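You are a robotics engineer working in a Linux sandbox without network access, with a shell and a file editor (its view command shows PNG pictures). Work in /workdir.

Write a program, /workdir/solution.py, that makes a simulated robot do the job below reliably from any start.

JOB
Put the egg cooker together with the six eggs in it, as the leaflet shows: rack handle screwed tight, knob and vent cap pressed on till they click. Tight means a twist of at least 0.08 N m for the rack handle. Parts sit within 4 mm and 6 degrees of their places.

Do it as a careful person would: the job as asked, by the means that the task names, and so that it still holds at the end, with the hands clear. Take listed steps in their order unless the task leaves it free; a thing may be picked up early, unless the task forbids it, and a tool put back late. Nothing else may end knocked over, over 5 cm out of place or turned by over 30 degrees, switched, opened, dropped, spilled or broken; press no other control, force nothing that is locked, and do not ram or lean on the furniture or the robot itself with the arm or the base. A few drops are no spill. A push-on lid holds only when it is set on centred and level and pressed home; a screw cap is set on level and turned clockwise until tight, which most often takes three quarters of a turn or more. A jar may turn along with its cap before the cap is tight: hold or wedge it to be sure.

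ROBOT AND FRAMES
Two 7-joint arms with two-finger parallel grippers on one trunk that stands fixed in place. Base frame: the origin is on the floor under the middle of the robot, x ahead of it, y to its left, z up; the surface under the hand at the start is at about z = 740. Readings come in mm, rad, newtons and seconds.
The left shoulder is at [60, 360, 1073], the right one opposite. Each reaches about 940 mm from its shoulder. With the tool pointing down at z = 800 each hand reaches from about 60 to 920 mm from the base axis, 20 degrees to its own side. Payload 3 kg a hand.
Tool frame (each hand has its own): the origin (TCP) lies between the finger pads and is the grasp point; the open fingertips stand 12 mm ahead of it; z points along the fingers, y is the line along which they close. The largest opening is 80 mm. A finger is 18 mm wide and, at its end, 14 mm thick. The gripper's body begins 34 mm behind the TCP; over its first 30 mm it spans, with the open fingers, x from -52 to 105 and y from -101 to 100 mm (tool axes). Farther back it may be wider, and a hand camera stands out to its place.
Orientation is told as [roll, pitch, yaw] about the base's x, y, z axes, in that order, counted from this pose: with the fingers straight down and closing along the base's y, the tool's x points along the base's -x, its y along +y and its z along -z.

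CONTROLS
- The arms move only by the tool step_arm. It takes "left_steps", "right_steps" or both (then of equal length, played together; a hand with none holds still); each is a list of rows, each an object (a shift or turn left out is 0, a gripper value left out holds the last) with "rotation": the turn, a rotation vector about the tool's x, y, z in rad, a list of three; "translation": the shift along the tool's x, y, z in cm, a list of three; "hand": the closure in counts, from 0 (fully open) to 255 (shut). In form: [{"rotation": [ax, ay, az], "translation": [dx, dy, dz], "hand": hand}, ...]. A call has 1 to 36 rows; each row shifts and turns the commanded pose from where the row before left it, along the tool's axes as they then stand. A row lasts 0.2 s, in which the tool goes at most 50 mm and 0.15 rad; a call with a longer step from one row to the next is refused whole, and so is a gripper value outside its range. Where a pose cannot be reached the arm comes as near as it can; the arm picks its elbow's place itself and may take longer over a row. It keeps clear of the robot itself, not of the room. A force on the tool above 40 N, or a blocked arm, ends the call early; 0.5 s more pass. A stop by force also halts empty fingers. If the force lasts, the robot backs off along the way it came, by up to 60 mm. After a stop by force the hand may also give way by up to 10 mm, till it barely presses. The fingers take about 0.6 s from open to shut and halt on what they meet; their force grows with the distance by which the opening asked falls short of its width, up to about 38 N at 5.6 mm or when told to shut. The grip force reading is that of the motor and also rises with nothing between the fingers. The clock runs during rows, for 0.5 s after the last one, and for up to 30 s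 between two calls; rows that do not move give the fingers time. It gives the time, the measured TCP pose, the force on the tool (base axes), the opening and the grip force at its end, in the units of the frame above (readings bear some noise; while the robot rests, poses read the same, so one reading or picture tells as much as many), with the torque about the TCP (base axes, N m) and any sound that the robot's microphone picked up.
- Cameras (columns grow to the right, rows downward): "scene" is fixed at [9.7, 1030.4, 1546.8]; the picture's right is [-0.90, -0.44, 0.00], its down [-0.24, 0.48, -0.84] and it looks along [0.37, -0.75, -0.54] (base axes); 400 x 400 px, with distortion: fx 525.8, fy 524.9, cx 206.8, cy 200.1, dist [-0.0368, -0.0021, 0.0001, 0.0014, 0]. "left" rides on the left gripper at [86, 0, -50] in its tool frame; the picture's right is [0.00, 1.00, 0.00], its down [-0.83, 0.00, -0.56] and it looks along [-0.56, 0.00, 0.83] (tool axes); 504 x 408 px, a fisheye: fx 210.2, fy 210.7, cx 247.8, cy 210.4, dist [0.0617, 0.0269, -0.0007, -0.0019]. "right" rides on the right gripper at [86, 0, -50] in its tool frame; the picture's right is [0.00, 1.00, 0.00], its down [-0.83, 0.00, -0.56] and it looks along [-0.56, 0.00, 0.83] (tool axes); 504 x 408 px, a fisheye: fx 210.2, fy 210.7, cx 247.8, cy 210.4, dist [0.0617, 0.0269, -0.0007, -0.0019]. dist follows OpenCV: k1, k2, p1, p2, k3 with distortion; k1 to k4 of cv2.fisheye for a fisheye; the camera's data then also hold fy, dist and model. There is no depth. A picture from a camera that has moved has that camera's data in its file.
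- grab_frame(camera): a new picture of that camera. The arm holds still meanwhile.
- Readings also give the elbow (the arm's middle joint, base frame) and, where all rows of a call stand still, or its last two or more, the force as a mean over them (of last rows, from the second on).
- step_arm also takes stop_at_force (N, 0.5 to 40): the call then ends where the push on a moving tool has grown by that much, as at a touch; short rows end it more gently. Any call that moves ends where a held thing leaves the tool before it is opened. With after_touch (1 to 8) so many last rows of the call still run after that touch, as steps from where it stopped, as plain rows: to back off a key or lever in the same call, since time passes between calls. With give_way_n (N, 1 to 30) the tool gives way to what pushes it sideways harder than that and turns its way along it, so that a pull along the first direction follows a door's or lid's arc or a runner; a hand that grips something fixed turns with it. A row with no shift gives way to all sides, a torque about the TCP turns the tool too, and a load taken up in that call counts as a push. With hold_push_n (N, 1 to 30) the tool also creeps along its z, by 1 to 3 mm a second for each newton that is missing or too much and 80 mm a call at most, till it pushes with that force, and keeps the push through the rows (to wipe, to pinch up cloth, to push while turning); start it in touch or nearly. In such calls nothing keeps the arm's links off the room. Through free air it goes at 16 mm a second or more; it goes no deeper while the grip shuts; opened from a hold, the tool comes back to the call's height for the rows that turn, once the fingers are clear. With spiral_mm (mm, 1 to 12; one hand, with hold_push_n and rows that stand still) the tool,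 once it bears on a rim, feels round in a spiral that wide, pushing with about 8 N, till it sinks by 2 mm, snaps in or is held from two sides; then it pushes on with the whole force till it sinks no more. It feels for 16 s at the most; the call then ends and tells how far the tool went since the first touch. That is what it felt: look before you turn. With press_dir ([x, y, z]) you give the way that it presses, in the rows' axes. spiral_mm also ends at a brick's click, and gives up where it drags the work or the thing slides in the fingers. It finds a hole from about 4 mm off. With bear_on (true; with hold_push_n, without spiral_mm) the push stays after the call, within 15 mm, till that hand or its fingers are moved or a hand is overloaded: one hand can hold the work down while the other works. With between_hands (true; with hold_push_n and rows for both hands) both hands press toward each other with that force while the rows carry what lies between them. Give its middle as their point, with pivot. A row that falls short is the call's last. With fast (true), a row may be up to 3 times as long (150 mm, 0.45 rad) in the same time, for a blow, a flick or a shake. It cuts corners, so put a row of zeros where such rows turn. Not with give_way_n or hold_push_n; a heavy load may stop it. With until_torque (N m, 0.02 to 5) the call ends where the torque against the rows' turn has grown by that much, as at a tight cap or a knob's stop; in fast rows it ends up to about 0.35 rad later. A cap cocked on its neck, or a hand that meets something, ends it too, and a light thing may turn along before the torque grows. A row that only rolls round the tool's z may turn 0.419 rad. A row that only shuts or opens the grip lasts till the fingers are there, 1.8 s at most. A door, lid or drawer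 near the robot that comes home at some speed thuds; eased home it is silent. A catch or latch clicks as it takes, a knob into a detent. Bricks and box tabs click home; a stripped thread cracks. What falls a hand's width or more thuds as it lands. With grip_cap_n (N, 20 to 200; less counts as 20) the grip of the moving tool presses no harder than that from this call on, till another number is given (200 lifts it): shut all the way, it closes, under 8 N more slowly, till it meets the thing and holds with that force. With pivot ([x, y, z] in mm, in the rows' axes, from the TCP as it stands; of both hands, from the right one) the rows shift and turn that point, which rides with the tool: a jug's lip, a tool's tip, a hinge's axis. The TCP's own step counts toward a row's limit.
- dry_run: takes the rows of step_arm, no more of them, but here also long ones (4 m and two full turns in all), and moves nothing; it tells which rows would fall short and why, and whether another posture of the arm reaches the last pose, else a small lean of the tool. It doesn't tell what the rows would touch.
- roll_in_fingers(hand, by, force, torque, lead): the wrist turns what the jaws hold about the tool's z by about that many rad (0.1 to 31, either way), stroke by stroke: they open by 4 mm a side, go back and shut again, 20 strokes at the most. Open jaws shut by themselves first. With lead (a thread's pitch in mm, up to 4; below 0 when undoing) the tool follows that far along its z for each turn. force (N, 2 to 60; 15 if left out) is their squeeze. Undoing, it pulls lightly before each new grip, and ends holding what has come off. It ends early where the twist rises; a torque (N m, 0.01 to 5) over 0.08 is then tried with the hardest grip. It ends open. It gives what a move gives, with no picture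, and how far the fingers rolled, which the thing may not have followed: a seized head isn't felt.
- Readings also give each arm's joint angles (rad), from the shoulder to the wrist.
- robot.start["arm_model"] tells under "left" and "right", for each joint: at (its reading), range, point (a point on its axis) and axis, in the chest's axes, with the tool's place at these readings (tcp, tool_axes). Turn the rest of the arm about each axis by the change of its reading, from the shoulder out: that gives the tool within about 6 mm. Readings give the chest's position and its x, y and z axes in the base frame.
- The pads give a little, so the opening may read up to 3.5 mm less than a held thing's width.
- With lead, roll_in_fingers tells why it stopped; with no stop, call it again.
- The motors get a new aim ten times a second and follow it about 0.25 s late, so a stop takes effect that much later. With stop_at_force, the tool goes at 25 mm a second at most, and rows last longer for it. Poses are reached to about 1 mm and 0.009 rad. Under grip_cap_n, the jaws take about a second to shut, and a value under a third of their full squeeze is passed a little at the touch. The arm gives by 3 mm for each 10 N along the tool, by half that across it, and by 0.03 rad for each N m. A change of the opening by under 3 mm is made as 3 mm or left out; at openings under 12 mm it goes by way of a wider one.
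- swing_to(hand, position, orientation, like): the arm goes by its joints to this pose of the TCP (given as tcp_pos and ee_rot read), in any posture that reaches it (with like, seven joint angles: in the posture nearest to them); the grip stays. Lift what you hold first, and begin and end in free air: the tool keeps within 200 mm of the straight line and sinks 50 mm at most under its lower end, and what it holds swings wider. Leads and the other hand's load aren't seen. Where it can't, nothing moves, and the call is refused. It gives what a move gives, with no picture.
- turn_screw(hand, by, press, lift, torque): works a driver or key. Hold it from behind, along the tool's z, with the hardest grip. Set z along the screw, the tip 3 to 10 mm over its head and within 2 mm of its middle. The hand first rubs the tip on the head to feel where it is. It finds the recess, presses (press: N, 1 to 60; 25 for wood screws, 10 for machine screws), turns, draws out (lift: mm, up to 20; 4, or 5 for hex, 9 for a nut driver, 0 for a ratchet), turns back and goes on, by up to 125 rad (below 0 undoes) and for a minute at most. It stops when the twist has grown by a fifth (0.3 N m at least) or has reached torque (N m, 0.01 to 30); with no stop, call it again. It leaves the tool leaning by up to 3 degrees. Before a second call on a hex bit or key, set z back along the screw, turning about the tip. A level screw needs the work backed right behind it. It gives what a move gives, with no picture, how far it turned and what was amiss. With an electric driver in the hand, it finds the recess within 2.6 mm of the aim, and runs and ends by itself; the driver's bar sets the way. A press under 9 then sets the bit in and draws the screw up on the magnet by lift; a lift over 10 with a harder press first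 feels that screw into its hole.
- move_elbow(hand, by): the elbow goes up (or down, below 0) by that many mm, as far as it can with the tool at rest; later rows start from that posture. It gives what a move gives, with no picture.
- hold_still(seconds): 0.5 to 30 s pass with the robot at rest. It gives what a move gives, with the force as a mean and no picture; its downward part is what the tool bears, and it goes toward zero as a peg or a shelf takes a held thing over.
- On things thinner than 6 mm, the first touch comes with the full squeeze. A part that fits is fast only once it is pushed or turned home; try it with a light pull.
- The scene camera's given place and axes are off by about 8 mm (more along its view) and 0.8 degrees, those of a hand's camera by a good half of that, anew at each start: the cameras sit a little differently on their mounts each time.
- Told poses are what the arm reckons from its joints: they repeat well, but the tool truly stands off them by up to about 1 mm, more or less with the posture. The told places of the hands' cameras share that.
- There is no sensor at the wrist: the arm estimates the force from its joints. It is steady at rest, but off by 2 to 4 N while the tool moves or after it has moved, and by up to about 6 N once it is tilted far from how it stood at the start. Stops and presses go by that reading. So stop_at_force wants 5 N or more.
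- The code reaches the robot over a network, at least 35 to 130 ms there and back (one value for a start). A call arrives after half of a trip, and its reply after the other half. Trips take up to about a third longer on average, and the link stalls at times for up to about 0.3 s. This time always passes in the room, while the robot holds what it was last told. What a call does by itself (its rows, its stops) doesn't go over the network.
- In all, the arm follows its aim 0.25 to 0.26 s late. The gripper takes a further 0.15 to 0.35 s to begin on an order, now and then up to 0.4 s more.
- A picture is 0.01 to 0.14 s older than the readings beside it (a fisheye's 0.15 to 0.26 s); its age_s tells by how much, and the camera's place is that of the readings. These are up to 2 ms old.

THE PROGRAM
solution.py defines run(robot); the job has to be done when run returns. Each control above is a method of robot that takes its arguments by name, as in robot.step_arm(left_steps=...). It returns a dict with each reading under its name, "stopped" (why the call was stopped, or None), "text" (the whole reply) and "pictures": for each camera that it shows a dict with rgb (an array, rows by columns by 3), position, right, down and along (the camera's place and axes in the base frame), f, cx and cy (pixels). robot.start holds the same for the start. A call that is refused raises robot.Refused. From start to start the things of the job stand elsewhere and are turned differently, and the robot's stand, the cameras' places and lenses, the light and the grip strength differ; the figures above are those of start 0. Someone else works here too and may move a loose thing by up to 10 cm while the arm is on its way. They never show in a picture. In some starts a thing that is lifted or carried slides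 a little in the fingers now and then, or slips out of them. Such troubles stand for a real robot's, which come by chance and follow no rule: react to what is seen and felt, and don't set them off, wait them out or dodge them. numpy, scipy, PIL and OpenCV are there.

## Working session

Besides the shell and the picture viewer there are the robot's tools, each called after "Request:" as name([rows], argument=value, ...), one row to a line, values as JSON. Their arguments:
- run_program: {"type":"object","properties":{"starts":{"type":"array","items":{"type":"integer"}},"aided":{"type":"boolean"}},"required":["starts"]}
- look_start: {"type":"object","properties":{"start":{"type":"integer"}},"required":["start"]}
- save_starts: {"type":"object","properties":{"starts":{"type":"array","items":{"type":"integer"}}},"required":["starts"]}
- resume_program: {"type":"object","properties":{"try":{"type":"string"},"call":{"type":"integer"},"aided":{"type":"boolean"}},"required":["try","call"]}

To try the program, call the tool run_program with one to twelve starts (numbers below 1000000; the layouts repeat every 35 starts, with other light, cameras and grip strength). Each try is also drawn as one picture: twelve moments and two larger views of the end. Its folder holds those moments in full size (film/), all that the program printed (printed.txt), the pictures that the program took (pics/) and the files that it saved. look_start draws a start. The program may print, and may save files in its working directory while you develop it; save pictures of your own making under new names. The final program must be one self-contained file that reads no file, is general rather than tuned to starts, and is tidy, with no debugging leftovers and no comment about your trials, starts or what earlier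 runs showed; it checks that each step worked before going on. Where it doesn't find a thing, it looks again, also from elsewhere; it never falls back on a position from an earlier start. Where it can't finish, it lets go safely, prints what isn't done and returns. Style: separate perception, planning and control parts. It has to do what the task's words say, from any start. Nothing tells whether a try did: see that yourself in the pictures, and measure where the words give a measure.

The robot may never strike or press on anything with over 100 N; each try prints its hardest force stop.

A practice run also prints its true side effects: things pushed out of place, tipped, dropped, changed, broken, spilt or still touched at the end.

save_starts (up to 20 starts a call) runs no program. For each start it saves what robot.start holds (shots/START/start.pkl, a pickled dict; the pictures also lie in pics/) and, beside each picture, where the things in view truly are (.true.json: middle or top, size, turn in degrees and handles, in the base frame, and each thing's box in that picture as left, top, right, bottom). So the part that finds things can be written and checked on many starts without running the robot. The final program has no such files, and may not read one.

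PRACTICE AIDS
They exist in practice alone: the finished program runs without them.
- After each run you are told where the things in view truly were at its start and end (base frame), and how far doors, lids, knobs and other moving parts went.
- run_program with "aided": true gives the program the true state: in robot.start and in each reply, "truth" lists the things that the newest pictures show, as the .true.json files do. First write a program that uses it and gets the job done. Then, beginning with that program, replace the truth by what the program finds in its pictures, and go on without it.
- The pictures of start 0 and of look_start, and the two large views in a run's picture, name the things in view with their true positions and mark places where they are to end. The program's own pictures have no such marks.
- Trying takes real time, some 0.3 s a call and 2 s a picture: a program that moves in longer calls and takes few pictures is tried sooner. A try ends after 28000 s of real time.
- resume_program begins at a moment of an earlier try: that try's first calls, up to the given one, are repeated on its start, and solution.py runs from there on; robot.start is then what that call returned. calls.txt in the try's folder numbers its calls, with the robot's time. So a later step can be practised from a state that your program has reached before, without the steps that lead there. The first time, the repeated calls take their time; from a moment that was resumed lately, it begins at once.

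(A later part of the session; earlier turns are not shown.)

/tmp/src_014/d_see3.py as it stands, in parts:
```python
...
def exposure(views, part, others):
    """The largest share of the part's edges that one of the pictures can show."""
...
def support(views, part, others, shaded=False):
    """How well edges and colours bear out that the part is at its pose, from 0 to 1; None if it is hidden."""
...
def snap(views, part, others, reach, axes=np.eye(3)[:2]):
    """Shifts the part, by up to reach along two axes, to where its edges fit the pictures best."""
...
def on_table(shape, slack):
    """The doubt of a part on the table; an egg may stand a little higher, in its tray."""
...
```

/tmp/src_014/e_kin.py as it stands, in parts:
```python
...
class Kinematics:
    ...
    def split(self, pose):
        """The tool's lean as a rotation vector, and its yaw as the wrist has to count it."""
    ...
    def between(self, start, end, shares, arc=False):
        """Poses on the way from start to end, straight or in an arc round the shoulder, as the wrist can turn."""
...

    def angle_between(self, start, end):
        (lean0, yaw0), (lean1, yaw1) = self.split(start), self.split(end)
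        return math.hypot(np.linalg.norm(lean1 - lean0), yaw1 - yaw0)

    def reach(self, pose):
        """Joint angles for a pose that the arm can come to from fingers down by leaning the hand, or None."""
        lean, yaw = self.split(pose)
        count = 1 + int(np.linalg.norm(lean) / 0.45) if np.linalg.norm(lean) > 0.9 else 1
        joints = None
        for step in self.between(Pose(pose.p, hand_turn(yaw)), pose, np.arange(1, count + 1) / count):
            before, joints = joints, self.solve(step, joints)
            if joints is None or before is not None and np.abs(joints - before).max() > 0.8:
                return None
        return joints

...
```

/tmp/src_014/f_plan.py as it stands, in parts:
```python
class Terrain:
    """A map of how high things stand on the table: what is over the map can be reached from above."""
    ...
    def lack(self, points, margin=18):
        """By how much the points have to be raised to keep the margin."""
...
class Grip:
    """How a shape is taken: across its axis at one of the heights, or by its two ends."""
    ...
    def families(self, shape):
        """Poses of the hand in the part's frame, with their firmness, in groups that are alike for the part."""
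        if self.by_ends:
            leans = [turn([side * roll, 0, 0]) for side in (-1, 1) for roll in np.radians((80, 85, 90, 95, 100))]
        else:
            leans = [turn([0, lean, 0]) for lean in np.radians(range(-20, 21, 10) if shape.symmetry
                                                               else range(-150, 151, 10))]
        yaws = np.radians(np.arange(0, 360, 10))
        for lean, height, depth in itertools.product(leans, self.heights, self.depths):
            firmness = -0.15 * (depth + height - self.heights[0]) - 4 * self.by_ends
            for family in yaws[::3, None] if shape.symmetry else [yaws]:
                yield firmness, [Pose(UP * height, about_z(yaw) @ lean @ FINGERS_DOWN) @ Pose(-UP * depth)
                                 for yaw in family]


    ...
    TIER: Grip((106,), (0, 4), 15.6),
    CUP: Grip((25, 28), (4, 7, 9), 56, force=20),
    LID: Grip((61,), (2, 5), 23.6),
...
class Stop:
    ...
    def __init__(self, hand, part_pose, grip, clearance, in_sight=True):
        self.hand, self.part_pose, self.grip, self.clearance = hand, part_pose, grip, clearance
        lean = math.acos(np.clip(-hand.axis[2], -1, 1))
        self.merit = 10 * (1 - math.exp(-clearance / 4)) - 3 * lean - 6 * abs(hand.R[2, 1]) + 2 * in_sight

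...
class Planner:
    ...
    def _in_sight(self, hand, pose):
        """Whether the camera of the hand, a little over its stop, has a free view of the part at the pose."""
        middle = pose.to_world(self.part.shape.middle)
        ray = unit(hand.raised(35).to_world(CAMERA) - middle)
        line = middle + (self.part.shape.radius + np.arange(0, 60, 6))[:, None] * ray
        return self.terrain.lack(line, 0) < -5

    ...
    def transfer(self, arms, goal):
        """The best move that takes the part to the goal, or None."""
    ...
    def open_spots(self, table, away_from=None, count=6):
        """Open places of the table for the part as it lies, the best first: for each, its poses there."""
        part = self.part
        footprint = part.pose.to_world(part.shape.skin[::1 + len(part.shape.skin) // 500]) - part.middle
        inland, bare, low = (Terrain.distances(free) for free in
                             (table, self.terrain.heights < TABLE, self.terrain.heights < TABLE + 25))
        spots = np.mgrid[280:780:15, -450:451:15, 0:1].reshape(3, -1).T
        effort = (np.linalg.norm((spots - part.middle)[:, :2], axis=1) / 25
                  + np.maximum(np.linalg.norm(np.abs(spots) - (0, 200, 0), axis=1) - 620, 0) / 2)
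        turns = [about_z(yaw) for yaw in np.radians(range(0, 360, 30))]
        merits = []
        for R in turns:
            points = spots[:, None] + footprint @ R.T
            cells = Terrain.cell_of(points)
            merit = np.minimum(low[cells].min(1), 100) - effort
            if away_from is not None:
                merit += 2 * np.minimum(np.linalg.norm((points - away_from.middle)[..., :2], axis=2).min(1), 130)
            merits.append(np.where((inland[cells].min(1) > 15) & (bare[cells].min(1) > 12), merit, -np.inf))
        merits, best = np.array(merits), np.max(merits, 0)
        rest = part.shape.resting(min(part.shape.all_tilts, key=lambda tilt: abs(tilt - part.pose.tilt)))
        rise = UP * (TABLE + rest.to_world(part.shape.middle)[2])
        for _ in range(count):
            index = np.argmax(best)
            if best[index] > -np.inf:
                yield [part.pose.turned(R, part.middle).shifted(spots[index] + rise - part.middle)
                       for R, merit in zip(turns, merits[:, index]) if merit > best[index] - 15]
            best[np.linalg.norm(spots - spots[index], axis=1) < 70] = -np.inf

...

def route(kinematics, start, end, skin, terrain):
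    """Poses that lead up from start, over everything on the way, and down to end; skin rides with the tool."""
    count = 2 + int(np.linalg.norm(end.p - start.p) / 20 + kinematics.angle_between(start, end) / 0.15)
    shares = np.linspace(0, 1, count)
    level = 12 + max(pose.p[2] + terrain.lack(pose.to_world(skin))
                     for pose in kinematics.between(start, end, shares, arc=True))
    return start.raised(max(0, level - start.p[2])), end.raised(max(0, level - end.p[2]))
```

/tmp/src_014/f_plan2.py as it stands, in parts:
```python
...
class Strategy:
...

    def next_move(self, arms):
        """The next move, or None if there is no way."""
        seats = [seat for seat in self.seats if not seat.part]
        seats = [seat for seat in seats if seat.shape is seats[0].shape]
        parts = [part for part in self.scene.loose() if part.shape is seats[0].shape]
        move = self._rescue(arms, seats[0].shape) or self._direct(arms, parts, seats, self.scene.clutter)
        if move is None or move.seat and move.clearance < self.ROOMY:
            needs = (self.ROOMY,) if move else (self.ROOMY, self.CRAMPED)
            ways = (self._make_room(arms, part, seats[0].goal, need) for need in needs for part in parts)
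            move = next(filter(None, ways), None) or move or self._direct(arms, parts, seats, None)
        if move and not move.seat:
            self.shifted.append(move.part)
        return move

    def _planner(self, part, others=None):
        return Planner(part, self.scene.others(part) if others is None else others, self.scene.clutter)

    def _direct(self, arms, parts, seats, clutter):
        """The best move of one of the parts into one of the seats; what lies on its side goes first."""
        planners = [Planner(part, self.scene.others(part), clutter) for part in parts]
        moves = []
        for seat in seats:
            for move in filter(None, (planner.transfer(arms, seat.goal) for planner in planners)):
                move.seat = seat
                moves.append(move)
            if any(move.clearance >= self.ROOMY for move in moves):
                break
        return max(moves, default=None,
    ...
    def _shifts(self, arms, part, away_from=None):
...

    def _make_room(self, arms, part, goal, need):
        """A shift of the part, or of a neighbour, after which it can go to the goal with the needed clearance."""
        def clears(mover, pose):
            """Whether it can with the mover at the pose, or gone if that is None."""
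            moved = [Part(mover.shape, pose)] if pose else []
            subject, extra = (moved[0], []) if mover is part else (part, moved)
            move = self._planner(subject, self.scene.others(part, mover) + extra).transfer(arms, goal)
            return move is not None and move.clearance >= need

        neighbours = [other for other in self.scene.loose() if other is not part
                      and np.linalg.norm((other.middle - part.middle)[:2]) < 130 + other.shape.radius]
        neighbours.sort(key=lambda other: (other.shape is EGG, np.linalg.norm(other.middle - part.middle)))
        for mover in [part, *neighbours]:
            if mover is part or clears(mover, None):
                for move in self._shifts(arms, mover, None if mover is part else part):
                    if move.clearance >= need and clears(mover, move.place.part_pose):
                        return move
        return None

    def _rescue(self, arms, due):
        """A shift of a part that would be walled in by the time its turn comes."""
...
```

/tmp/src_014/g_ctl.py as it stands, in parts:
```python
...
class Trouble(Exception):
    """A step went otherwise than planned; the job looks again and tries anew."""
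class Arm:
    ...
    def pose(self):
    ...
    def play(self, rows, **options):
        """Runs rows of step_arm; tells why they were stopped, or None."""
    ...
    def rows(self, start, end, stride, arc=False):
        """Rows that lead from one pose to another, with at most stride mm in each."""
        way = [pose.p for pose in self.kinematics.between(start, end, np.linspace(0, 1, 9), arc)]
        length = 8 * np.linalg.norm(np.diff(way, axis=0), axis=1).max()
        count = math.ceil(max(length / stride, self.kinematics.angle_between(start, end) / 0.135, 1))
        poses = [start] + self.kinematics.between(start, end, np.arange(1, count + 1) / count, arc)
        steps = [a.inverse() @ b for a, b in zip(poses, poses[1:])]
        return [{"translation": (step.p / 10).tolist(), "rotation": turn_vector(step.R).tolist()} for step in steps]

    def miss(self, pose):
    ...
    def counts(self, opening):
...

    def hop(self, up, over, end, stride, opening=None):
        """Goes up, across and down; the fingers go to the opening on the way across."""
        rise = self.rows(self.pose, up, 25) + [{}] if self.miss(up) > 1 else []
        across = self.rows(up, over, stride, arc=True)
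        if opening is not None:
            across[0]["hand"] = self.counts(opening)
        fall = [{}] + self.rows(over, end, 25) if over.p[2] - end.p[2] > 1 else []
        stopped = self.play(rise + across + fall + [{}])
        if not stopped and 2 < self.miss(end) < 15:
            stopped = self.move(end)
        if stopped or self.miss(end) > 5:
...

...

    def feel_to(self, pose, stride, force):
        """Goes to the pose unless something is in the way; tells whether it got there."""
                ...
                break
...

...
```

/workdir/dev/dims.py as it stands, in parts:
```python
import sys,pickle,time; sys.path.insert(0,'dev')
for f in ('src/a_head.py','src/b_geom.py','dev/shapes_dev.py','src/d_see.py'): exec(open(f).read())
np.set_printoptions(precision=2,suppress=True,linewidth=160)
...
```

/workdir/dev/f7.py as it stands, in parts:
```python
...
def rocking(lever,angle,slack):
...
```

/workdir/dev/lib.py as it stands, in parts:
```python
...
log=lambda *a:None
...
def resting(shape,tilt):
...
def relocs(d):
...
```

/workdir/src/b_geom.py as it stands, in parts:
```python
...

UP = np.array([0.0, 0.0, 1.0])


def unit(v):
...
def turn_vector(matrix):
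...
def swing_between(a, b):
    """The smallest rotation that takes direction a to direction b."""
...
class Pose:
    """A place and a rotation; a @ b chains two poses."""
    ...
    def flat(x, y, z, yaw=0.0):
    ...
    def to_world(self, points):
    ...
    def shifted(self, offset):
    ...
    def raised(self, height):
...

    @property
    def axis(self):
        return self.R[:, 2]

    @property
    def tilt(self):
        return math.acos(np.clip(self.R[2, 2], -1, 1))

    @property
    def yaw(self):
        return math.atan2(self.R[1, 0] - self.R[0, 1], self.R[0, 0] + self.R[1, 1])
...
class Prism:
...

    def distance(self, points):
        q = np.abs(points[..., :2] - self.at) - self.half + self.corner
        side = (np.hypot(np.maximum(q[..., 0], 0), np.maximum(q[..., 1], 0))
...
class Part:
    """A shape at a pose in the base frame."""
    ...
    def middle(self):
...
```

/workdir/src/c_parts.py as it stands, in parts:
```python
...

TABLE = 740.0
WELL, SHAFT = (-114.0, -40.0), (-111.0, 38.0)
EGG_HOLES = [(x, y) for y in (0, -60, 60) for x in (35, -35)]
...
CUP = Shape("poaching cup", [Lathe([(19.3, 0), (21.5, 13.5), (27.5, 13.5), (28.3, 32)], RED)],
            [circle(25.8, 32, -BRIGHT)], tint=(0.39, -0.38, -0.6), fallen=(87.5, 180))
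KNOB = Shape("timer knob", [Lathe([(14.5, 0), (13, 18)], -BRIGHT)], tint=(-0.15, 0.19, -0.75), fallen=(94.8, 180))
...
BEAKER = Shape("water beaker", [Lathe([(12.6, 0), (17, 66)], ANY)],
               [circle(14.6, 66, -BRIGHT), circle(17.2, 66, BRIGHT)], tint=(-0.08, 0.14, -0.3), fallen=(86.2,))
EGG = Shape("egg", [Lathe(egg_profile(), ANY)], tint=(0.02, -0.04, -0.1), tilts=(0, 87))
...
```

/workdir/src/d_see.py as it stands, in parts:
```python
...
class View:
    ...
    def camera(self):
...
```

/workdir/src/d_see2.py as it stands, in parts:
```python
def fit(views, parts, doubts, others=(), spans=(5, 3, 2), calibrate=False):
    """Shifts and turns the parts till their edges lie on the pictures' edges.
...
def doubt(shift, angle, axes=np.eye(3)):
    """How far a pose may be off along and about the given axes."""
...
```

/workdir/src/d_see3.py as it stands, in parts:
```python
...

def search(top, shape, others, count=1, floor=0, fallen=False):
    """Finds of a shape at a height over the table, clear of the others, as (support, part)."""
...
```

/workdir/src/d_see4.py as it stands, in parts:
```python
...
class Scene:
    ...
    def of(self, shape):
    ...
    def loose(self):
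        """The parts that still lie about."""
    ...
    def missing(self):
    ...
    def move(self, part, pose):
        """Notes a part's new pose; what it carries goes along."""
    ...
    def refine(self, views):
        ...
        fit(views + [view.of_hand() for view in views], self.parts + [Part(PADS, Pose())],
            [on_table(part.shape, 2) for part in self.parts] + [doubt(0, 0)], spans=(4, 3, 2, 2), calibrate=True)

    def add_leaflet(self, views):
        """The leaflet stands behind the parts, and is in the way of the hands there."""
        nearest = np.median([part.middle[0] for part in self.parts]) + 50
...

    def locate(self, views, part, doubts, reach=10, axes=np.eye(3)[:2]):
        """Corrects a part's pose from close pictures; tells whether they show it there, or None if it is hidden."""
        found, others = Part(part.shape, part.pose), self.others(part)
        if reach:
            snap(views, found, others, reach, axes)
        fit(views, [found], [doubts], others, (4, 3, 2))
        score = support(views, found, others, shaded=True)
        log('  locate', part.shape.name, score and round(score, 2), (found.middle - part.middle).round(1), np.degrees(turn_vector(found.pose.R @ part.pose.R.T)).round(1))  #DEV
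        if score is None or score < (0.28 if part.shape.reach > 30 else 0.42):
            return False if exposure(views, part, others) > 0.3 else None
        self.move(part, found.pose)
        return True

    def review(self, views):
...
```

```bash
cd /workdir && cat dev/m1.py dev/m2.py dev/f7.py dev/f8.py; ls -t dev | head -12
```

```text
exec(open('/workdir/dev/lib.py').read())
out=[]
for d in sorted(glob.glob('/workdir/runs/01[34]_*'))[int(sys.argv[1])::2]:
    for vs,p,o,L,sh in relocs(d):
        v=vs[0]; a=L['a']
        if len(a)>1 and a[1]==0 and abs(np.linalg.norm(a[0][:3,1])-0.5)<1e-3:
            ax=v.hand.R; r=[]
            for k in (0,1):
                q=Part(p.shape,p.pose)
                if k: snap(vs,q,o,12,ax.T[::2])
                fit(vs,[q],[doubt((4,1.2,4),(0.05,0.2,0.05),ax) if k else doubt((1.5,1.2,1.5),0.012,ax)],o,(6,4,3,2) if k else (4,3,2))
                r+=[support(vs,q,o,shaded=True) or 0,*((q.middle-p.middle)@ax),*(np.degrees(turn_vector(q.pose.R@p.pose.R.T))@ax)]
            t=min(sh['truth'],key=lambda t:np.linalg.norm(np.array(t['centre'])-p.middle))
            out.append((d[14:],L['views'][0][0],p.shape.name,np.array(r),t['tilt'],round(np.degrees(p.pose.tilt))))
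pickle.dump(out,open('/tmp/m%s.pkl'%sys.argv[1],'wb'))
import pickle,numpy as np
np.set_printoptions(precision=1,suppress=True,linewidth=170)
O=sum((pickle.load(open(f'/tmp/m{i}.pkl','rb')) for i in '01'),[])
for n in sorted({o[2] for o in O}):
    A=np.array([o[3] for o in O if o[2]==n]); print(n,len(A),'sup med %.2f min %.2f'%(np.median(A[:,0]),A[:,0].min()),'tight',np.median(A[:,1:7],0),A[:,1:7].std(0),'wide rotY %.1f±%.1f'%(np.median(A[:,12]),A[:,12].std()))
for o in O:
    r=o[3]
    if r[7]-r[0]>0.06 or r[0]<0.45 or abs(o[4]-o[5])>3: print(*o[:3],'%.2f %.2f'%(r[0],r[7]),r[1:7],r[8:],'true tilt',o[4],'prior',o[5])
exec(open('/workdir/dev/lib.py').read())
def rocking(lever,angle,slack):
    m=doubt(slack,(angle,angle,0)); m[1,3],m[0,4]=-lever*angle,lever*angle; return m
out=[]
for d in sorted(glob.glob('/workdir/runs/01[34]_*'))[int(sys.argv[1])::2]:
    for vs,p,o,L,sh in relocs(d):
        if p.shape is not EGG or abs(p.middle[2]-813)>5: continue
        rack=[q for q in o if q.shape is RACK][0]
        hole=min(EGG_HOLES,key=lambda h:np.linalg.norm(rack.pose.to_world([*h,33])-p.middle))
        t=min((t for t in sh['truth'] if 'fresh' in t['name']),key=lambda t:np.linalg.norm(np.array(t['centre'])-p.middle),default=None)
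        if t is None or np.linalg.norm(np.array(t['centre'])-p.middle)>8: continue
        r=Part(RACK,rack.pose); oo=[q for q in o if q is not rack]
        fit(vs,[r],[sliding(RACK,1.5,0.5)],oo+[p],(4,3,2)); res=[]
        for slack in (0.2,0.5,1.0):
            q=Part(EGG,r.pose@Pose([*hole,5])); fit(vs,[q],[rocking(7.5,0.15,slack)],oo+[r],(5,3,2,2))
            w=np.degrees(turn_vector(swing_between(UP,q.pose.axis))); res+=[np.linalg.norm(w),w@vs[0].hand.R[:,0],w@vs[0].hand.R[:,1],edge_support(vs,q,oo+[r]) or 0,(q.middle-r.pose.to_world([*hole,33]))[2]]
        out.append((d[14:],L['views'][-1][0],len(vs),t['tilt'],res))
pickle.dump(out,open('/tmp/tilt%s.pkl'%sys.argv[1],'wb'))
import pickle,numpy as np
np.set_printoptions(precision=1,suppress=True,linewidth=170)
O=sum((pickle.load(open(f'/tmp/tilt{i}.pkl','rb')) for i in '01'),[])
for n in (1,2):
    A=np.array([[o[3],*o[4]] for o in O if o[2]==n]); 
    for k in range(3):
        e=A[:,1+5*k]-A[:,0]; print(n,len(A),k,'err mean %.1f sd %.1f max %.1f min %.1f'%(e.mean(),e.std(),e.max(),e.min()),'wx %.1f±%.1f wy %.1f±%.1f'%(np.median(A[:,2+5*k]),A[A[:,0]<3,2+5*k].std(),np.median(A[:,3+5*k]),A[A[:,0]<3,3+5*k].std()),'dz %.2f'%np.median(A[:,5+5*k]))
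for o in O:
    if o[3]>=5 or o[4][5]>5.5: print(o[:4],np.array(o[4])[[0,5,6,7,8,10]])
q2.py
q1.py
cal.pkl
mv.py
x_desc.py
m4.py
m3.py
e4.py
e3.py
e2.py
m2.py
m1.py
```

```bash
cd /workdir && export OMP_NUM_THREADS=1 && cat > dev/q3.py <<'E'
exec(open('/workdir/dev/lib.py').read())
# standing against lying at the close look before the pick
for d in sorted(glob.glob('/workdir/runs/01[34]_*'))[int(sys.argv[1])::2]:
    for vs,p,o,L,sh in relocs(d):
        if p.shape is not EGG or len(vs)>1 or len(L['a'])>1 or p.middle[2]>780: continue
        t=min((t for t in sh['truth'] if 'fresh' in t['name']),key=lambda t:np.linalg.norm(np.array(t['centre'])-p.middle),default=None)
        if t is None or t['centre'][2]>770: continue
        t0=time.time(); res=[]
        for tilt in EGG.tilts:
            b=[]
            for yaw in np.arange(0,2*np.pi if tilt else 1,np.pi/4*(1 if tilt else 9)):
                q=Part(EGG,Pose.flat(*p.middle[:2],TABLE,yaw)@EGG.resting(tilt))
                snap(vs,q,o,10); fit(vs,[q],[doubt((3,3,0.3),(0,0,0.3))],o,(4,3,2)); b.append((round(float(support(vs,q,o,shaded=True) or 0),2),(q.middle-t['centre']).round(1).tolist(),round(np.degrees(np.arctan2(q.pose.axis[1],q.pose.axis[0])))))
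            res.append(max(b))
        print(d[14:],L['views'][0][0],t['tilt'],res,'%.1fs'%(time.time()-t0))
E
(python3 dev/q3.py 0 > /tmp/t0.txt 2>&1 & python3 dev/q3.py 1 > /tmp/t1.txt 2>&1; wait; cat /tmp/t0.txt /tmp/t1.txt)
```

```text
013_start0 27 0 [(0.82, [0.4, 0.5, -0.4], 0), (0.56, [6.7, 2.8, -6.8], -137)] 0.3s
013_start0 30 0 [(0.82, [0.6, -0.6, -0.5], 0), (0.54, [5.9, -1.2, -6.4], -178)] 0.3s
013_start0 33 0 [(0.82, [0.9, -0.8, -0.3], 0), (0.47, [5.4, -6.1, -6.3], -50)] 0.3s
013_start11 24 0 [(0.82, [1.0, 0.4, -0.4], 0), (0.51, [2.7, -3.1, -6.4], 99)] 0.3s
013_start11 27 0 [(0.78, [-0.1, -0.1, -0.3], 0), (0.5, [5.6, 0.3, -6.8], -176)] 0.3s
013_start6 34 0 [(0.81, [0.7, -0.0, -0.4], 0), (0.56, [7.5, -2.7, -6.9], 143)] 0.3s
013_start6 39 0 [(0.76, [0.5, -2.6, -0.4], 0), (0.51, [1.0, -8.3, -6.6], 87)] 0.4s
014_start18 29 0 [(0.8, [1.2, -2.5, -0.3], 0), (0.44, [4.8, -8.2, -6.8], -57)] 0.4s
014_start18 40 0 [(0.75, [0.7, 0.1, -0.4], 0), (0.44, [4.9, 0.7, -6.5], -175)] 0.3s
014_start18 43 0 [(0.65, [-0.5, 0.1, -0.2], 0), (0.4, [7.5, 2.7, -6.5], -145)] 0.4s
014_start18 58 0 [(0.65, [0.2, -0.8, -0.5], 0), (0.4, [4.8, 4.2, -6.6], 47)] 0.4s
014_start21 29 0 [(0.74, [-0.3, -1.1, -0.4], 0), (0.47, [0.9, -4.9, -6.5], 95)] 0.3s
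014_start21 36 0 [(0.58, [1.8, -0.9, -0.4], 0), (0.48, [5.8, -2.2, -6.6], 143)] 0.3s
014_start23 26 0 [(0.85, [0.7, -0.2, -0.4], 0), (0.39, [2.7, -1.2, -6.6], 140)] 0.4s
014_start23 29 0 [(0.76, [0.5, 0.6, -0.4], 0), (0.61, [5.1, -0.5, -6.0], 167)] 0.4s
014_start8 29 0 [(0.91, [1.0, 0.1, -0.4], 0), (0.54, [2.0, -2.4, -6.6], 100)] 0.5s
013_start1 24 0 [(0.78, [-1.1, -2.0, -0.4], 0), (0.63, [-2.8, -9.5, -6.6], 56)] 0.3s
013_start1 27 0 [(0.72, [-0.7, -1.2, -0.4], 0), (0.53, [-0.1, -7.3, -6.7], 92)] 0.3s
013_start19 41 87 [(0.35, [-0.8, 0.9, 6.5], 0), (0.77, [0.8, 0.4, 0.4], -86)] 0.3s
013_start19 44 83 [(0.33, [-0.3, -6.0, 7.8], 0), (0.75, [0.5, 0.9, -0.3], -91)] 0.4s
014_start15 26 0 [(0.78, [-0.4, 0.0, -0.4], 0), (0.5, [2.7, -4.1, -6.7], -132)] 0.4s
014_start17 26 0 [(0.8, [0.5, -0.0, -0.4], 0), (0.55, [5.2, -2.9, -6.7], 168)] 0.4s
014_start17 29 0 [(0.8, [0.1, 0.7, -0.3], 0), (0.57, [-2.0, -4.2, -6.7], -126)] 0.4s
```

```bash
cd /workdir && cp -r src /tmp/src_015 && python3 - <<'E'
import re
def sub(f,a,b,n=1):
    s=open(f).read(); assert s.count(a)>=1,(f,a); assert n!=1 or s.count(a)==1,(f,a,s.count(a)); open(f,'w').write(s.replace(a,b))
# geometry
sub('src/b_geom.py','''    def distance(self, points):
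        """Distance of points from the part; only a lower bound for far points."""''','''    @property
    def skin(self):
        return self.pose.to_world(self.shape.skin)

    @property
    def height_over_table(self):
        return self.skin[:, 2].min() - TABLE

    def distance(self, points):
        """Distance of points from the part; only a lower bound for far points."""''')
sub('src/b_geom.py','UP = np.array([0.0, 0.0, 1.0])\n','UP = np.array([0.0, 0.0, 1.0])\nTABLE = 740.0\n')
sub('src/c_parts.py','TABLE = 740.0\n','')
sub('src/c_parts.py','fallen=(87.5, 180))','fallen=(58.7, 87.5, 180))')
# perception
sub('src/d_see3.py','''def search(top''','''def rocking(lever, angle, slack):
    """The doubt of a round part that may lean in its seat, about a point that is lever mm under its middle."""
    matrix = doubt(slack, (angle, angle, 0))
    matrix[1, 3], matrix[0, 4] = -lever * angle, lever * angle
    return matrix


def search(top''')
sub('src/d_see4.py','''            [on_table(part.shape, 2) for part in self.parts] + [doubt(0, 0)], spans=(4, 3, 2, 2), calibrate=True)
''','''            [on_table(part.shape, 2) for part in self.parts] + [doubt(0, 0)], spans=(4, 3, 2, 2), calibrate=True)
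        for egg in self.of(EGG):
            egg.pose = egg.pose.raised(max(0, -egg.height_over_table))
''')
sub('src/d_see4.py','''    def locate(self, views, part, doubts, reach=10, axes=np.eye(3)[:2]):
        """Corrects a part's pose from close pictures; tells whether they show it there, or None if it is hidden."""
        found, others = Part(part.shape, part.pose), self.others(part)
        if reach:
            snap(views, found, others, reach, axes)
        fit(views, [found], [doubts], others, (4, 3, 2))
        score = support(views, found, others, shaded=True)
        log('  locate', part.shape.name, score and round(score, 2), (found.middle - part.middle).round(1), np.degrees(turn_vector(found.pose.R @ part.pose.R.T)).round(1))  #DEV
        if score is None or score < (0.28 if part.shape.reach > 30 else 0.42):
            return False if exposure(views, part, others) > 0.3 else None
        self.move(part, found.pose)
        return True
''','''    def _match(self, views, part, guess, doubts, reach, axes=np.eye(3)[:2]):
        """The support for the part's best pose near a guess in close pictures, and that pose."""
        found, others = Part(part.shape, guess), self.others(part)
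        if reach:
            snap(views, found, others, reach, axes)
        fit(views, [found], [doubts], others, (4, 3, 2))
        return support(views, found, others, shaded=True) or 0, found.pose

    def locate(self, views, part, doubts, reach=10):
        """Corrects a part's pose from close pictures; tells whether they show it there, or None if it is hidden."""
        score, pose = self._match(views, part, part.pose, doubts, reach)
        log('  locate', part.shape.name, round(score, 2), (pose.to_world(part.shape.middle) - part.middle).round(1), np.degrees(turn_vector(pose.R @ part.pose.R.T)).round(1))  #DEV
        if score < (0.28 if part.shape.reach > 30 else 0.42):
            return False if exposure(views, part, self.others(part)) > 0.3 else None
        self.move(part, pose)
        return True

    def tell_standing_from_lying(self, views, part):
        """Gives a part that may rest either way the other pose, if close pictures bear that out better."""
        shape = part.shape
        other_tilts = [tilt for tilt in shape.tilts if len(shape.tilts) > 1 and abs(tilt - part.pose.tilt) > 1.0]
        guesses = [Pose.flat(*part.middle[:2], TABLE + part.height_over_table, yaw) @ shape.resting(tilt)
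                   for tilt in other_tilts for yaw in np.radians(range(0, 360, 45) if tilt else [0])]
        scores, poses = zip(*(self._match(views, part, guess, doubt((3, 3, 0.3), (0, 0, 0.3)), 10)
                              for guess in [part.pose, *guesses]))
        if max(scores) > max(scores[0] + 0.15, 0.55):
            log('  OTHER WAY', np.round(scores, 2))  #DEV
            part.pose = poses[np.argmax(scores)]

    def locate_held(self, view, part):
        """Corrects the pose of a part in the fingers; the more it would have slid, the clearer that has to show."""
        axes, finds = view.hand.R, [(0.3, part.pose)]
        for reach, shift, angle, handicap in ((0, 1.3, 0.012, 0), (8, 3, 0.012, 0.08), (12, 4, (0.05, 0.2, 0.05), 0.18)):
            score, pose = self._match([view], part, part.pose, doubt((shift, 1, shift), angle, axes), reach, axes.T[::2])
            finds.append((score - handicap, pose))
        was = Part(part.shape, part.pose)  #DEV
        part.pose = max(finds, key=lambda find: find[0])[1]
        log('  held', part.shape.name, np.round([f[0] for f in finds[1:]], 2), ((part.middle - was.middle) @ axes).round(1), (np.degrees(turn_vector(part.pose.R @ was.pose.R.T)) @ axes).round(1))  #DEV

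    def lean_across(self, view, egg, goal):
        """The level direction from an egg in its seat to the camera, and the egg's lean about that direction."""
        toward = unit((view.camera.p - egg.middle) * (1, 1, 0))
        score, pose = self._match([view], egg, goal, rocking(7.5, 0.15, 0.5), 0)
        log('  lean', round(score, 2), round(np.degrees(turn_vector(swing_between(UP, pose.axis)) @ toward), 1))  #DEV
        return toward, turn_vector(swing_between(UP, pose.axis)) @ toward
''')
E
python3 - <<'E'
import sys; sys.argv=['',0]
exec(open('/workdir/dev/lib.py').read())
print(np.round(CUP.resting(np.radians(58.7)).to_world(CUP.middle),1))
E
grep -h "plan egg seat" runs/014_*/log.txt | head -30
```

```text
[ 0.   0.  24.8]
> plan egg seat right 18.1 [(18.0, array([ 404., -468.,  772.]), 20, -3), (6.0, array([ 544., -114.,  818.]), 20, 152)]
> plan egg seat right 16.4 [(4.5, array([ 559., -468.,  776.]), 10, -30), (4.5, array([ 615., -114.,  817.]), 10, -28)]
> plan egg seat right 20.8 [(6.0, array([ 476., -351.,  775.]), 0, 41), (12.0, array([543., -55., 817.]), 0, 82)]
> plan egg seat right 19.2 [(6.0, array([ 482., -412.,  776.]), 0, -10), (6.0, array([612., -53., 817.]), 0, -68)]
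> plan egg seat right 20.8 [(6.0, array([ 553., -406.,  776.]), 0, -38), (12.0, array([ 548., -175.,  819.]), 0, -78)]
> plan egg seat right 19.1 [(6.0, array([ 548., -345.,  775.]), 0, 0), (6.0, array([ 618., -173.,  818.]), 0, 72)]
> plan egg seat left 18.5 [(18.0, array([ 350., -298.,  773.]), 10, -22), (4.5, array([560.,  53., 818.]), 10, 31)]
> plan egg seat left 19.0 [(12.0, array([ 499., -113.,  770.]), 10, -119), (4.5, array([489.,  51., 815.]), 10, -149)]
> plan egg seat left 21.0 [(6.0, array([ 435., -189.,  775.]), 0, -60), (12.0, array([560.,  -7., 818.]), 0, -99)]
> plan egg seat left 19.0 [(6.0, array([ 433., -251.,  776.]), 0, -59), (6.0, array([490.,  -9., 818.]), 0, -69)]
> plan egg seat left 20.7 [(6.0, array([ 507., -192.,  776.]), 0, -49), (12.0, array([558., 112., 818.]), 0, -79)]
> plan egg seat right 18.0 [(6.0, array([ 502., -316.,  776.]), 0, 1), (6.0, array([488., 112., 818.]), 0, 81)]
> plan egg seat left 19.7 [(18.0, array([552., 270., 773.]), 10, 8), (9.0, array([620.,  55., 817.]), 10, 3)]
> plan egg seat left 19.6 [(18.0, array([518., 375., 773.]), 20, 6), (6.0, array([547.,  52., 817.]), 20, 3)]
> plan egg seat right 18.6 [(18.0, array([442., 254., 773.]), 20, 60), (6.0, array([546.,  52., 817.]), 20, 4)]
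> plan egg seat right 20.8 [(6.0, array([ 534., -235.,  776.]), 0, 49), (12.0, array([622.,  -3., 818.]), 0, 84)]
> plan egg seat right 19.1 [(6.0, array([ 538., -297.,  776.]), 0, 11), (6.0, array([551.,  -8., 818.]), 0, -67)]
> plan egg seat right 20.0 [(6.0, array([ 466., -301.,  776.]), 0, 10), (12.0, array([615., 116., 818.]), 0, 104)]
> plan egg seat right 17.4 [(6.0, array([622., -26., 828.]), 24, 85), (6.0, array([544., 111., 818.]), 0, 94)]
> plan egg seat right 14.6 [(4.5, array([ 484., -277.,  776.]), 10, 41), (4.5, array([545.,  -8., 817.]), 10, 151)]
> plan egg seat right 15.4 [(4.5, array([ 484., -340.,  776.]), 10, 1), (6.0, array([615.,  -8., 818.]), 10, -9)]
> plan egg seat right 20.9 [(6.0, array([ 483., -216.,  776.]), 0, 20), (12.0, array([544.,  51., 818.]), 0, 81)]
> plan egg seat right 18.9 [(6.0, array([ 555., -216.,  776.]), 0, 40), (6.0, array([613.,  53., 818.]), 0, 91)]
> plan egg seat right 20.1 [(6.0, array([ 555., -278.,  776.]), 0, 39), (9.0, array([545., -69., 818.]), 0, 111)]
> plan egg seat right 18.1 [(6.0, array([ 555., -340.,  776.]), 0, -1), (4.5, array([615., -69., 819.]), 0, 71)]
> plan egg seat left 19.1 [(18.0, array([ 289., -118.,  771.]), 10, -70), (9.0, array([400.,  34., 818.]), 10, -179)]
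> plan egg seat left 18.3 [(18.0, array([ 253., -280.,  773.]), 20, -20), (6.0, array([473.,  36., 817.]), 20, -149)]
> plan egg seat left 18.9 [(18.0, array([ 253., -280.,  774.]), 10, -20), (4.5, array([473.,  35., 818.]), 10, 31)]
> plan egg seat left 21.0 [(6.0, array([ 406., -186.,  775.]), 0, -60), (12.0, array([401.,  95., 818.]), 0, -99)]
> plan egg seat left 18.5 [(6.0, array([ 332., -245.,  776.]), 0, -70), (4.5, array([470.,  96., 818.]), 0, -69)]
```

```bash
cd /workdir && cat > dev/ed.py <<'E'
def sub(f,a,b):
    f='/workdir/src/'+f; s=open(f).read(); assert s.count(a)==1,(f,a[:80],s.count(a)); open(f,'w').write(s.replace(a,b))
def cut(f,a,z,b):
    """Replaces from a up to (not including) z."""
    f='/workdir/src/'+f; s=open(f).read(); assert s.count(a)==1,(f,a[:80],s.count(a)); i=s.index(a); j=s.index(z,i+1) if z else len(s); open(f,'w').write(s[:i]+b+s[j:])
E
python3 - <<'E'
exec(open('/workdir/dev/ed.py').read())
cut('e_kin.py','    def angle_between','    def reach','''    def steps_between(self, start, end, stride, arc=False):
        """How many steps the way takes, each at most stride mm long and turning the tool by at most 0.135 rad."""
        (lean0, yaw0), (lean1, yaw1) = self.split(start), self.split(end)
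        way = [pose.p for pose in self.between(start, end, np.linspace(0, 1, 9), arc)]
        length = 8 * np.linalg.norm(np.diff(way, axis=0), axis=1).max()
        return math.ceil(max(length / stride, math.hypot(np.linalg.norm(lean1 - lean0), yaw1 - yaw0) / 0.135, 1))

''')
cut('f_plan.py','def route(',None,'''def route(kinematics, start, end, skin, terrain, low):
    """Poses that lead from above start to above end, over everything on the way; skin rides with the tool.

    A low route rises only where it has to, so that a part that slips doesn't fall far.
    """
    index = np.arange(2 * kinematics.steps_between(start, end, 30, arc=True) + 1)
    poses = kinematics.between(start, end, index / index[-1], arc=True)
    clouds = [pose.to_world(skin) - UP * pose.p[2] for pose in poses]
    levels = 12 + np.array([max(terrain.lack(cloud), TABLE + Terrain.CLUTTER_HEIGHT - cloud[:, 2].min())
                            for cloud in clouds])
    levels = (levels - low * 10 * np.maximum(np.abs(index[:, None] - index) - 2, 0)).max(1)
    way = [pose.raised(level - pose.p[2]) for pose, level in zip(poses, levels)]
    way[0], way[-1] = (max(pair, key=lambda pose: pose.p[2]) for pair in ((way[0], start), (way[-1], end)))
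    return way[::2] if low else [way[0], way[-1]]
''')
sub('f_plan.py','''        return self.terrain.lack(line, 0) < -5''','''        return ray[2] > 0.2 and self.terrain.lack(line, 0) < -5''')
sub('f_plan.py','+ 2 * in_sight','+ 4 * in_sight')
sub('f_plan.py','firmness = -0.15 * (depth + height - self.heights[0])','firmness = -0.15 * (depth + abs(height - self.heights[0]))')
sub('f_plan.py','CUP: Grip((25, 28),','CUP: Grip((25, 28, 19),')
sub('f_plan.py','footprint = part.pose.to_world(part.shape.skin[::1 + len(part.shape.skin) // 500]) - part.middle','footprint = part.skin[::1 + len(part.shape.skin) // 500] - part.middle')

cut('f_plan2.py','    def next_move','    def _planner','''    def next_move(self, arms):
        """The next move, or None if there is no way."""
        for shape in dict.fromkeys(seat.shape for seat in self.seats if not seat.part):
            move = self._toward(arms, shape)
            if move and not move.seat:
                self.shifted.append(move.part)
            # Nothing is built on the knob or the beaker: one that can't be got at yet may wait.
            if move or shape not in (KNOB, BEAKER) or shape in self.scene.missing():
                return move
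        return None

    def _toward(self, arms, shape):
        """A move that brings a part of the shape into its seat, or nearer to that."""
        seats = [seat for seat in self.seats if seat.shape is shape and not seat.part]
        parts = [part for part in self.scene.loose() if part.shape is shape]
        move = self._take_down(arms, seats) or self._rescue(arms, shape)
        if move:
            return move
        move = self._direct(arms, parts, seats, self.scene.clutter)
        if move is None or move.clearance < self.ROOMY:
            needs = (self.ROOMY,) if move else (self.ROOMY, self.CRAMPED)
            ways = (self._lay_down(arms, part) if part.pose.tilt > 2.4 else
                    self._make_room(arms, part, seats[0].goal, need) for need in needs for part in parts)
            move = next(filter(None, ways), None) or move
        return move or self._direct(arms, parts, seats, None)

''')
sub('f_plan2.py','''    def _make_room(''','''    def _take_down(self, arms, seats):
        """A move of a loose part that lies on another one: into a seat if its turn has come, else to the table."""
        for part in self.scene.loose():
            if part.height_over_table > 10:
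                move = self._direct(arms, [part], seats, None) if part.shape is seats[0].shape else None
                move = move or next(iter(self._shifts(arms, part)), None)
                if move:
                    return move
        return None

    def _lay_down(self, arms, part):
        """A move that lays a part that is upside down on its side, from where it can be stood up."""
        tilt = min(part.shape.all_tilts, key=lambda tilt: abs(tilt - math.pi / 2))
        lying = Part(part.shape, Pose.flat(*part.middle[:2], TABLE) @ part.shape.resting(tilt))
        planner = self._planner(part)
        for poses in self._planner(lying, self.scene.others(part)).open_spots(self.scene.table, count=2):
            for drop, pose in itertools.product((0, 10, 20), poses[::3]):
                move = planner.transfer(arms, pose.raised(drop))
                if move and move.clearance >= self.ROOMY:
                    return move
        return next(iter(self._shifts(arms, part)), None)

    def _make_room(''')

cut('g_ctl.py','''        way = [pose.p for pose in self.kinematics''','''        poses = [start]''','''        count = self.kinematics.steps_between(start, end, stride, arc)
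''')
cut('g_ctl.py','    def hop(','    def feel_to','''    def hop(self, way, end, opening=None):
        """Goes up, along the way and down to the end; the fingers go to the opening as the way begins."""
        rise = self.rows(self.pose, way[0], 25) + [{}] if self.miss(way[0]) > 1 else []
        across = [row for leg in zip(way, way[1:]) for row in self.rows(*leg, 48, arc=True)]
        if opening is not None:
            across[0]["hand"] = self.counts(opening)
        fall = [{}] + self.rows(way[-1], end, 25) if way[-1].p[2] - end.p[2] > 1 else []
        stopped = self.play(rise + across + fall + [{}])
        if not stopped and 2 < self.miss(end) < 15:
            stopped = self.move(end)
        if stopped or self.miss(end) > 5:
            raise Trouble(stopped or f"the {self.side} arm fell short")

''')
E
grep -n "angle_between" src/*; grep -h -i "slip\|leaves\|left the" runs/01[1-4]_*/log.txt | cut -c1-330 | head
```

```text
> TROUBLE the rack handle slipped out of the fingers
#190 step l 23  t458.5 [516.9, 377.8, 884.3] [0.0, -19.8, 5.8] F [-0.9, 1.0, -0.4] w 20.4 g 0.1 stopped in row 5 (left hand): the held thing left the tool; the commanded pose is now the measured one [('heard', 'crash')]
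> TROUBLE stopped in row 5 (left hand): the held thing left the tool; the commanded pose is now the measured one
> TROUBLE the egg slipped out of the fingers
#258 step r 19  t556.9 [681.8, -102.0, 899.9] [0.1, 0.0, 23.3] F [-1.1, 1.1, -1.0] w 42.2 g 0.0 stopped in row 5 (right hand): the held thing left the tool; the commanded pose is now the measured one 
> TROUBLE stopped in row 5 (right hand): the held thing left the tool; the commanded pose is now the measured one
> TROUBLE the poaching cup slipped out of the fingers
#141 step l 15  t378.3 [429.0, -240.3, 853.7] [0.0, -0.1, -55.8] F [1.1, 0.6, -0.3] w 33.3 g 0.1 stopped in row 4 (left hand): the held thing left the tool; the commanded pose is now the measured one 
> TROUBLE stopped in row 4 (left hand): the held thing left the tool; the commanded pose is now the measured one
> TROUBLE the egg slipped out of the fingers
```

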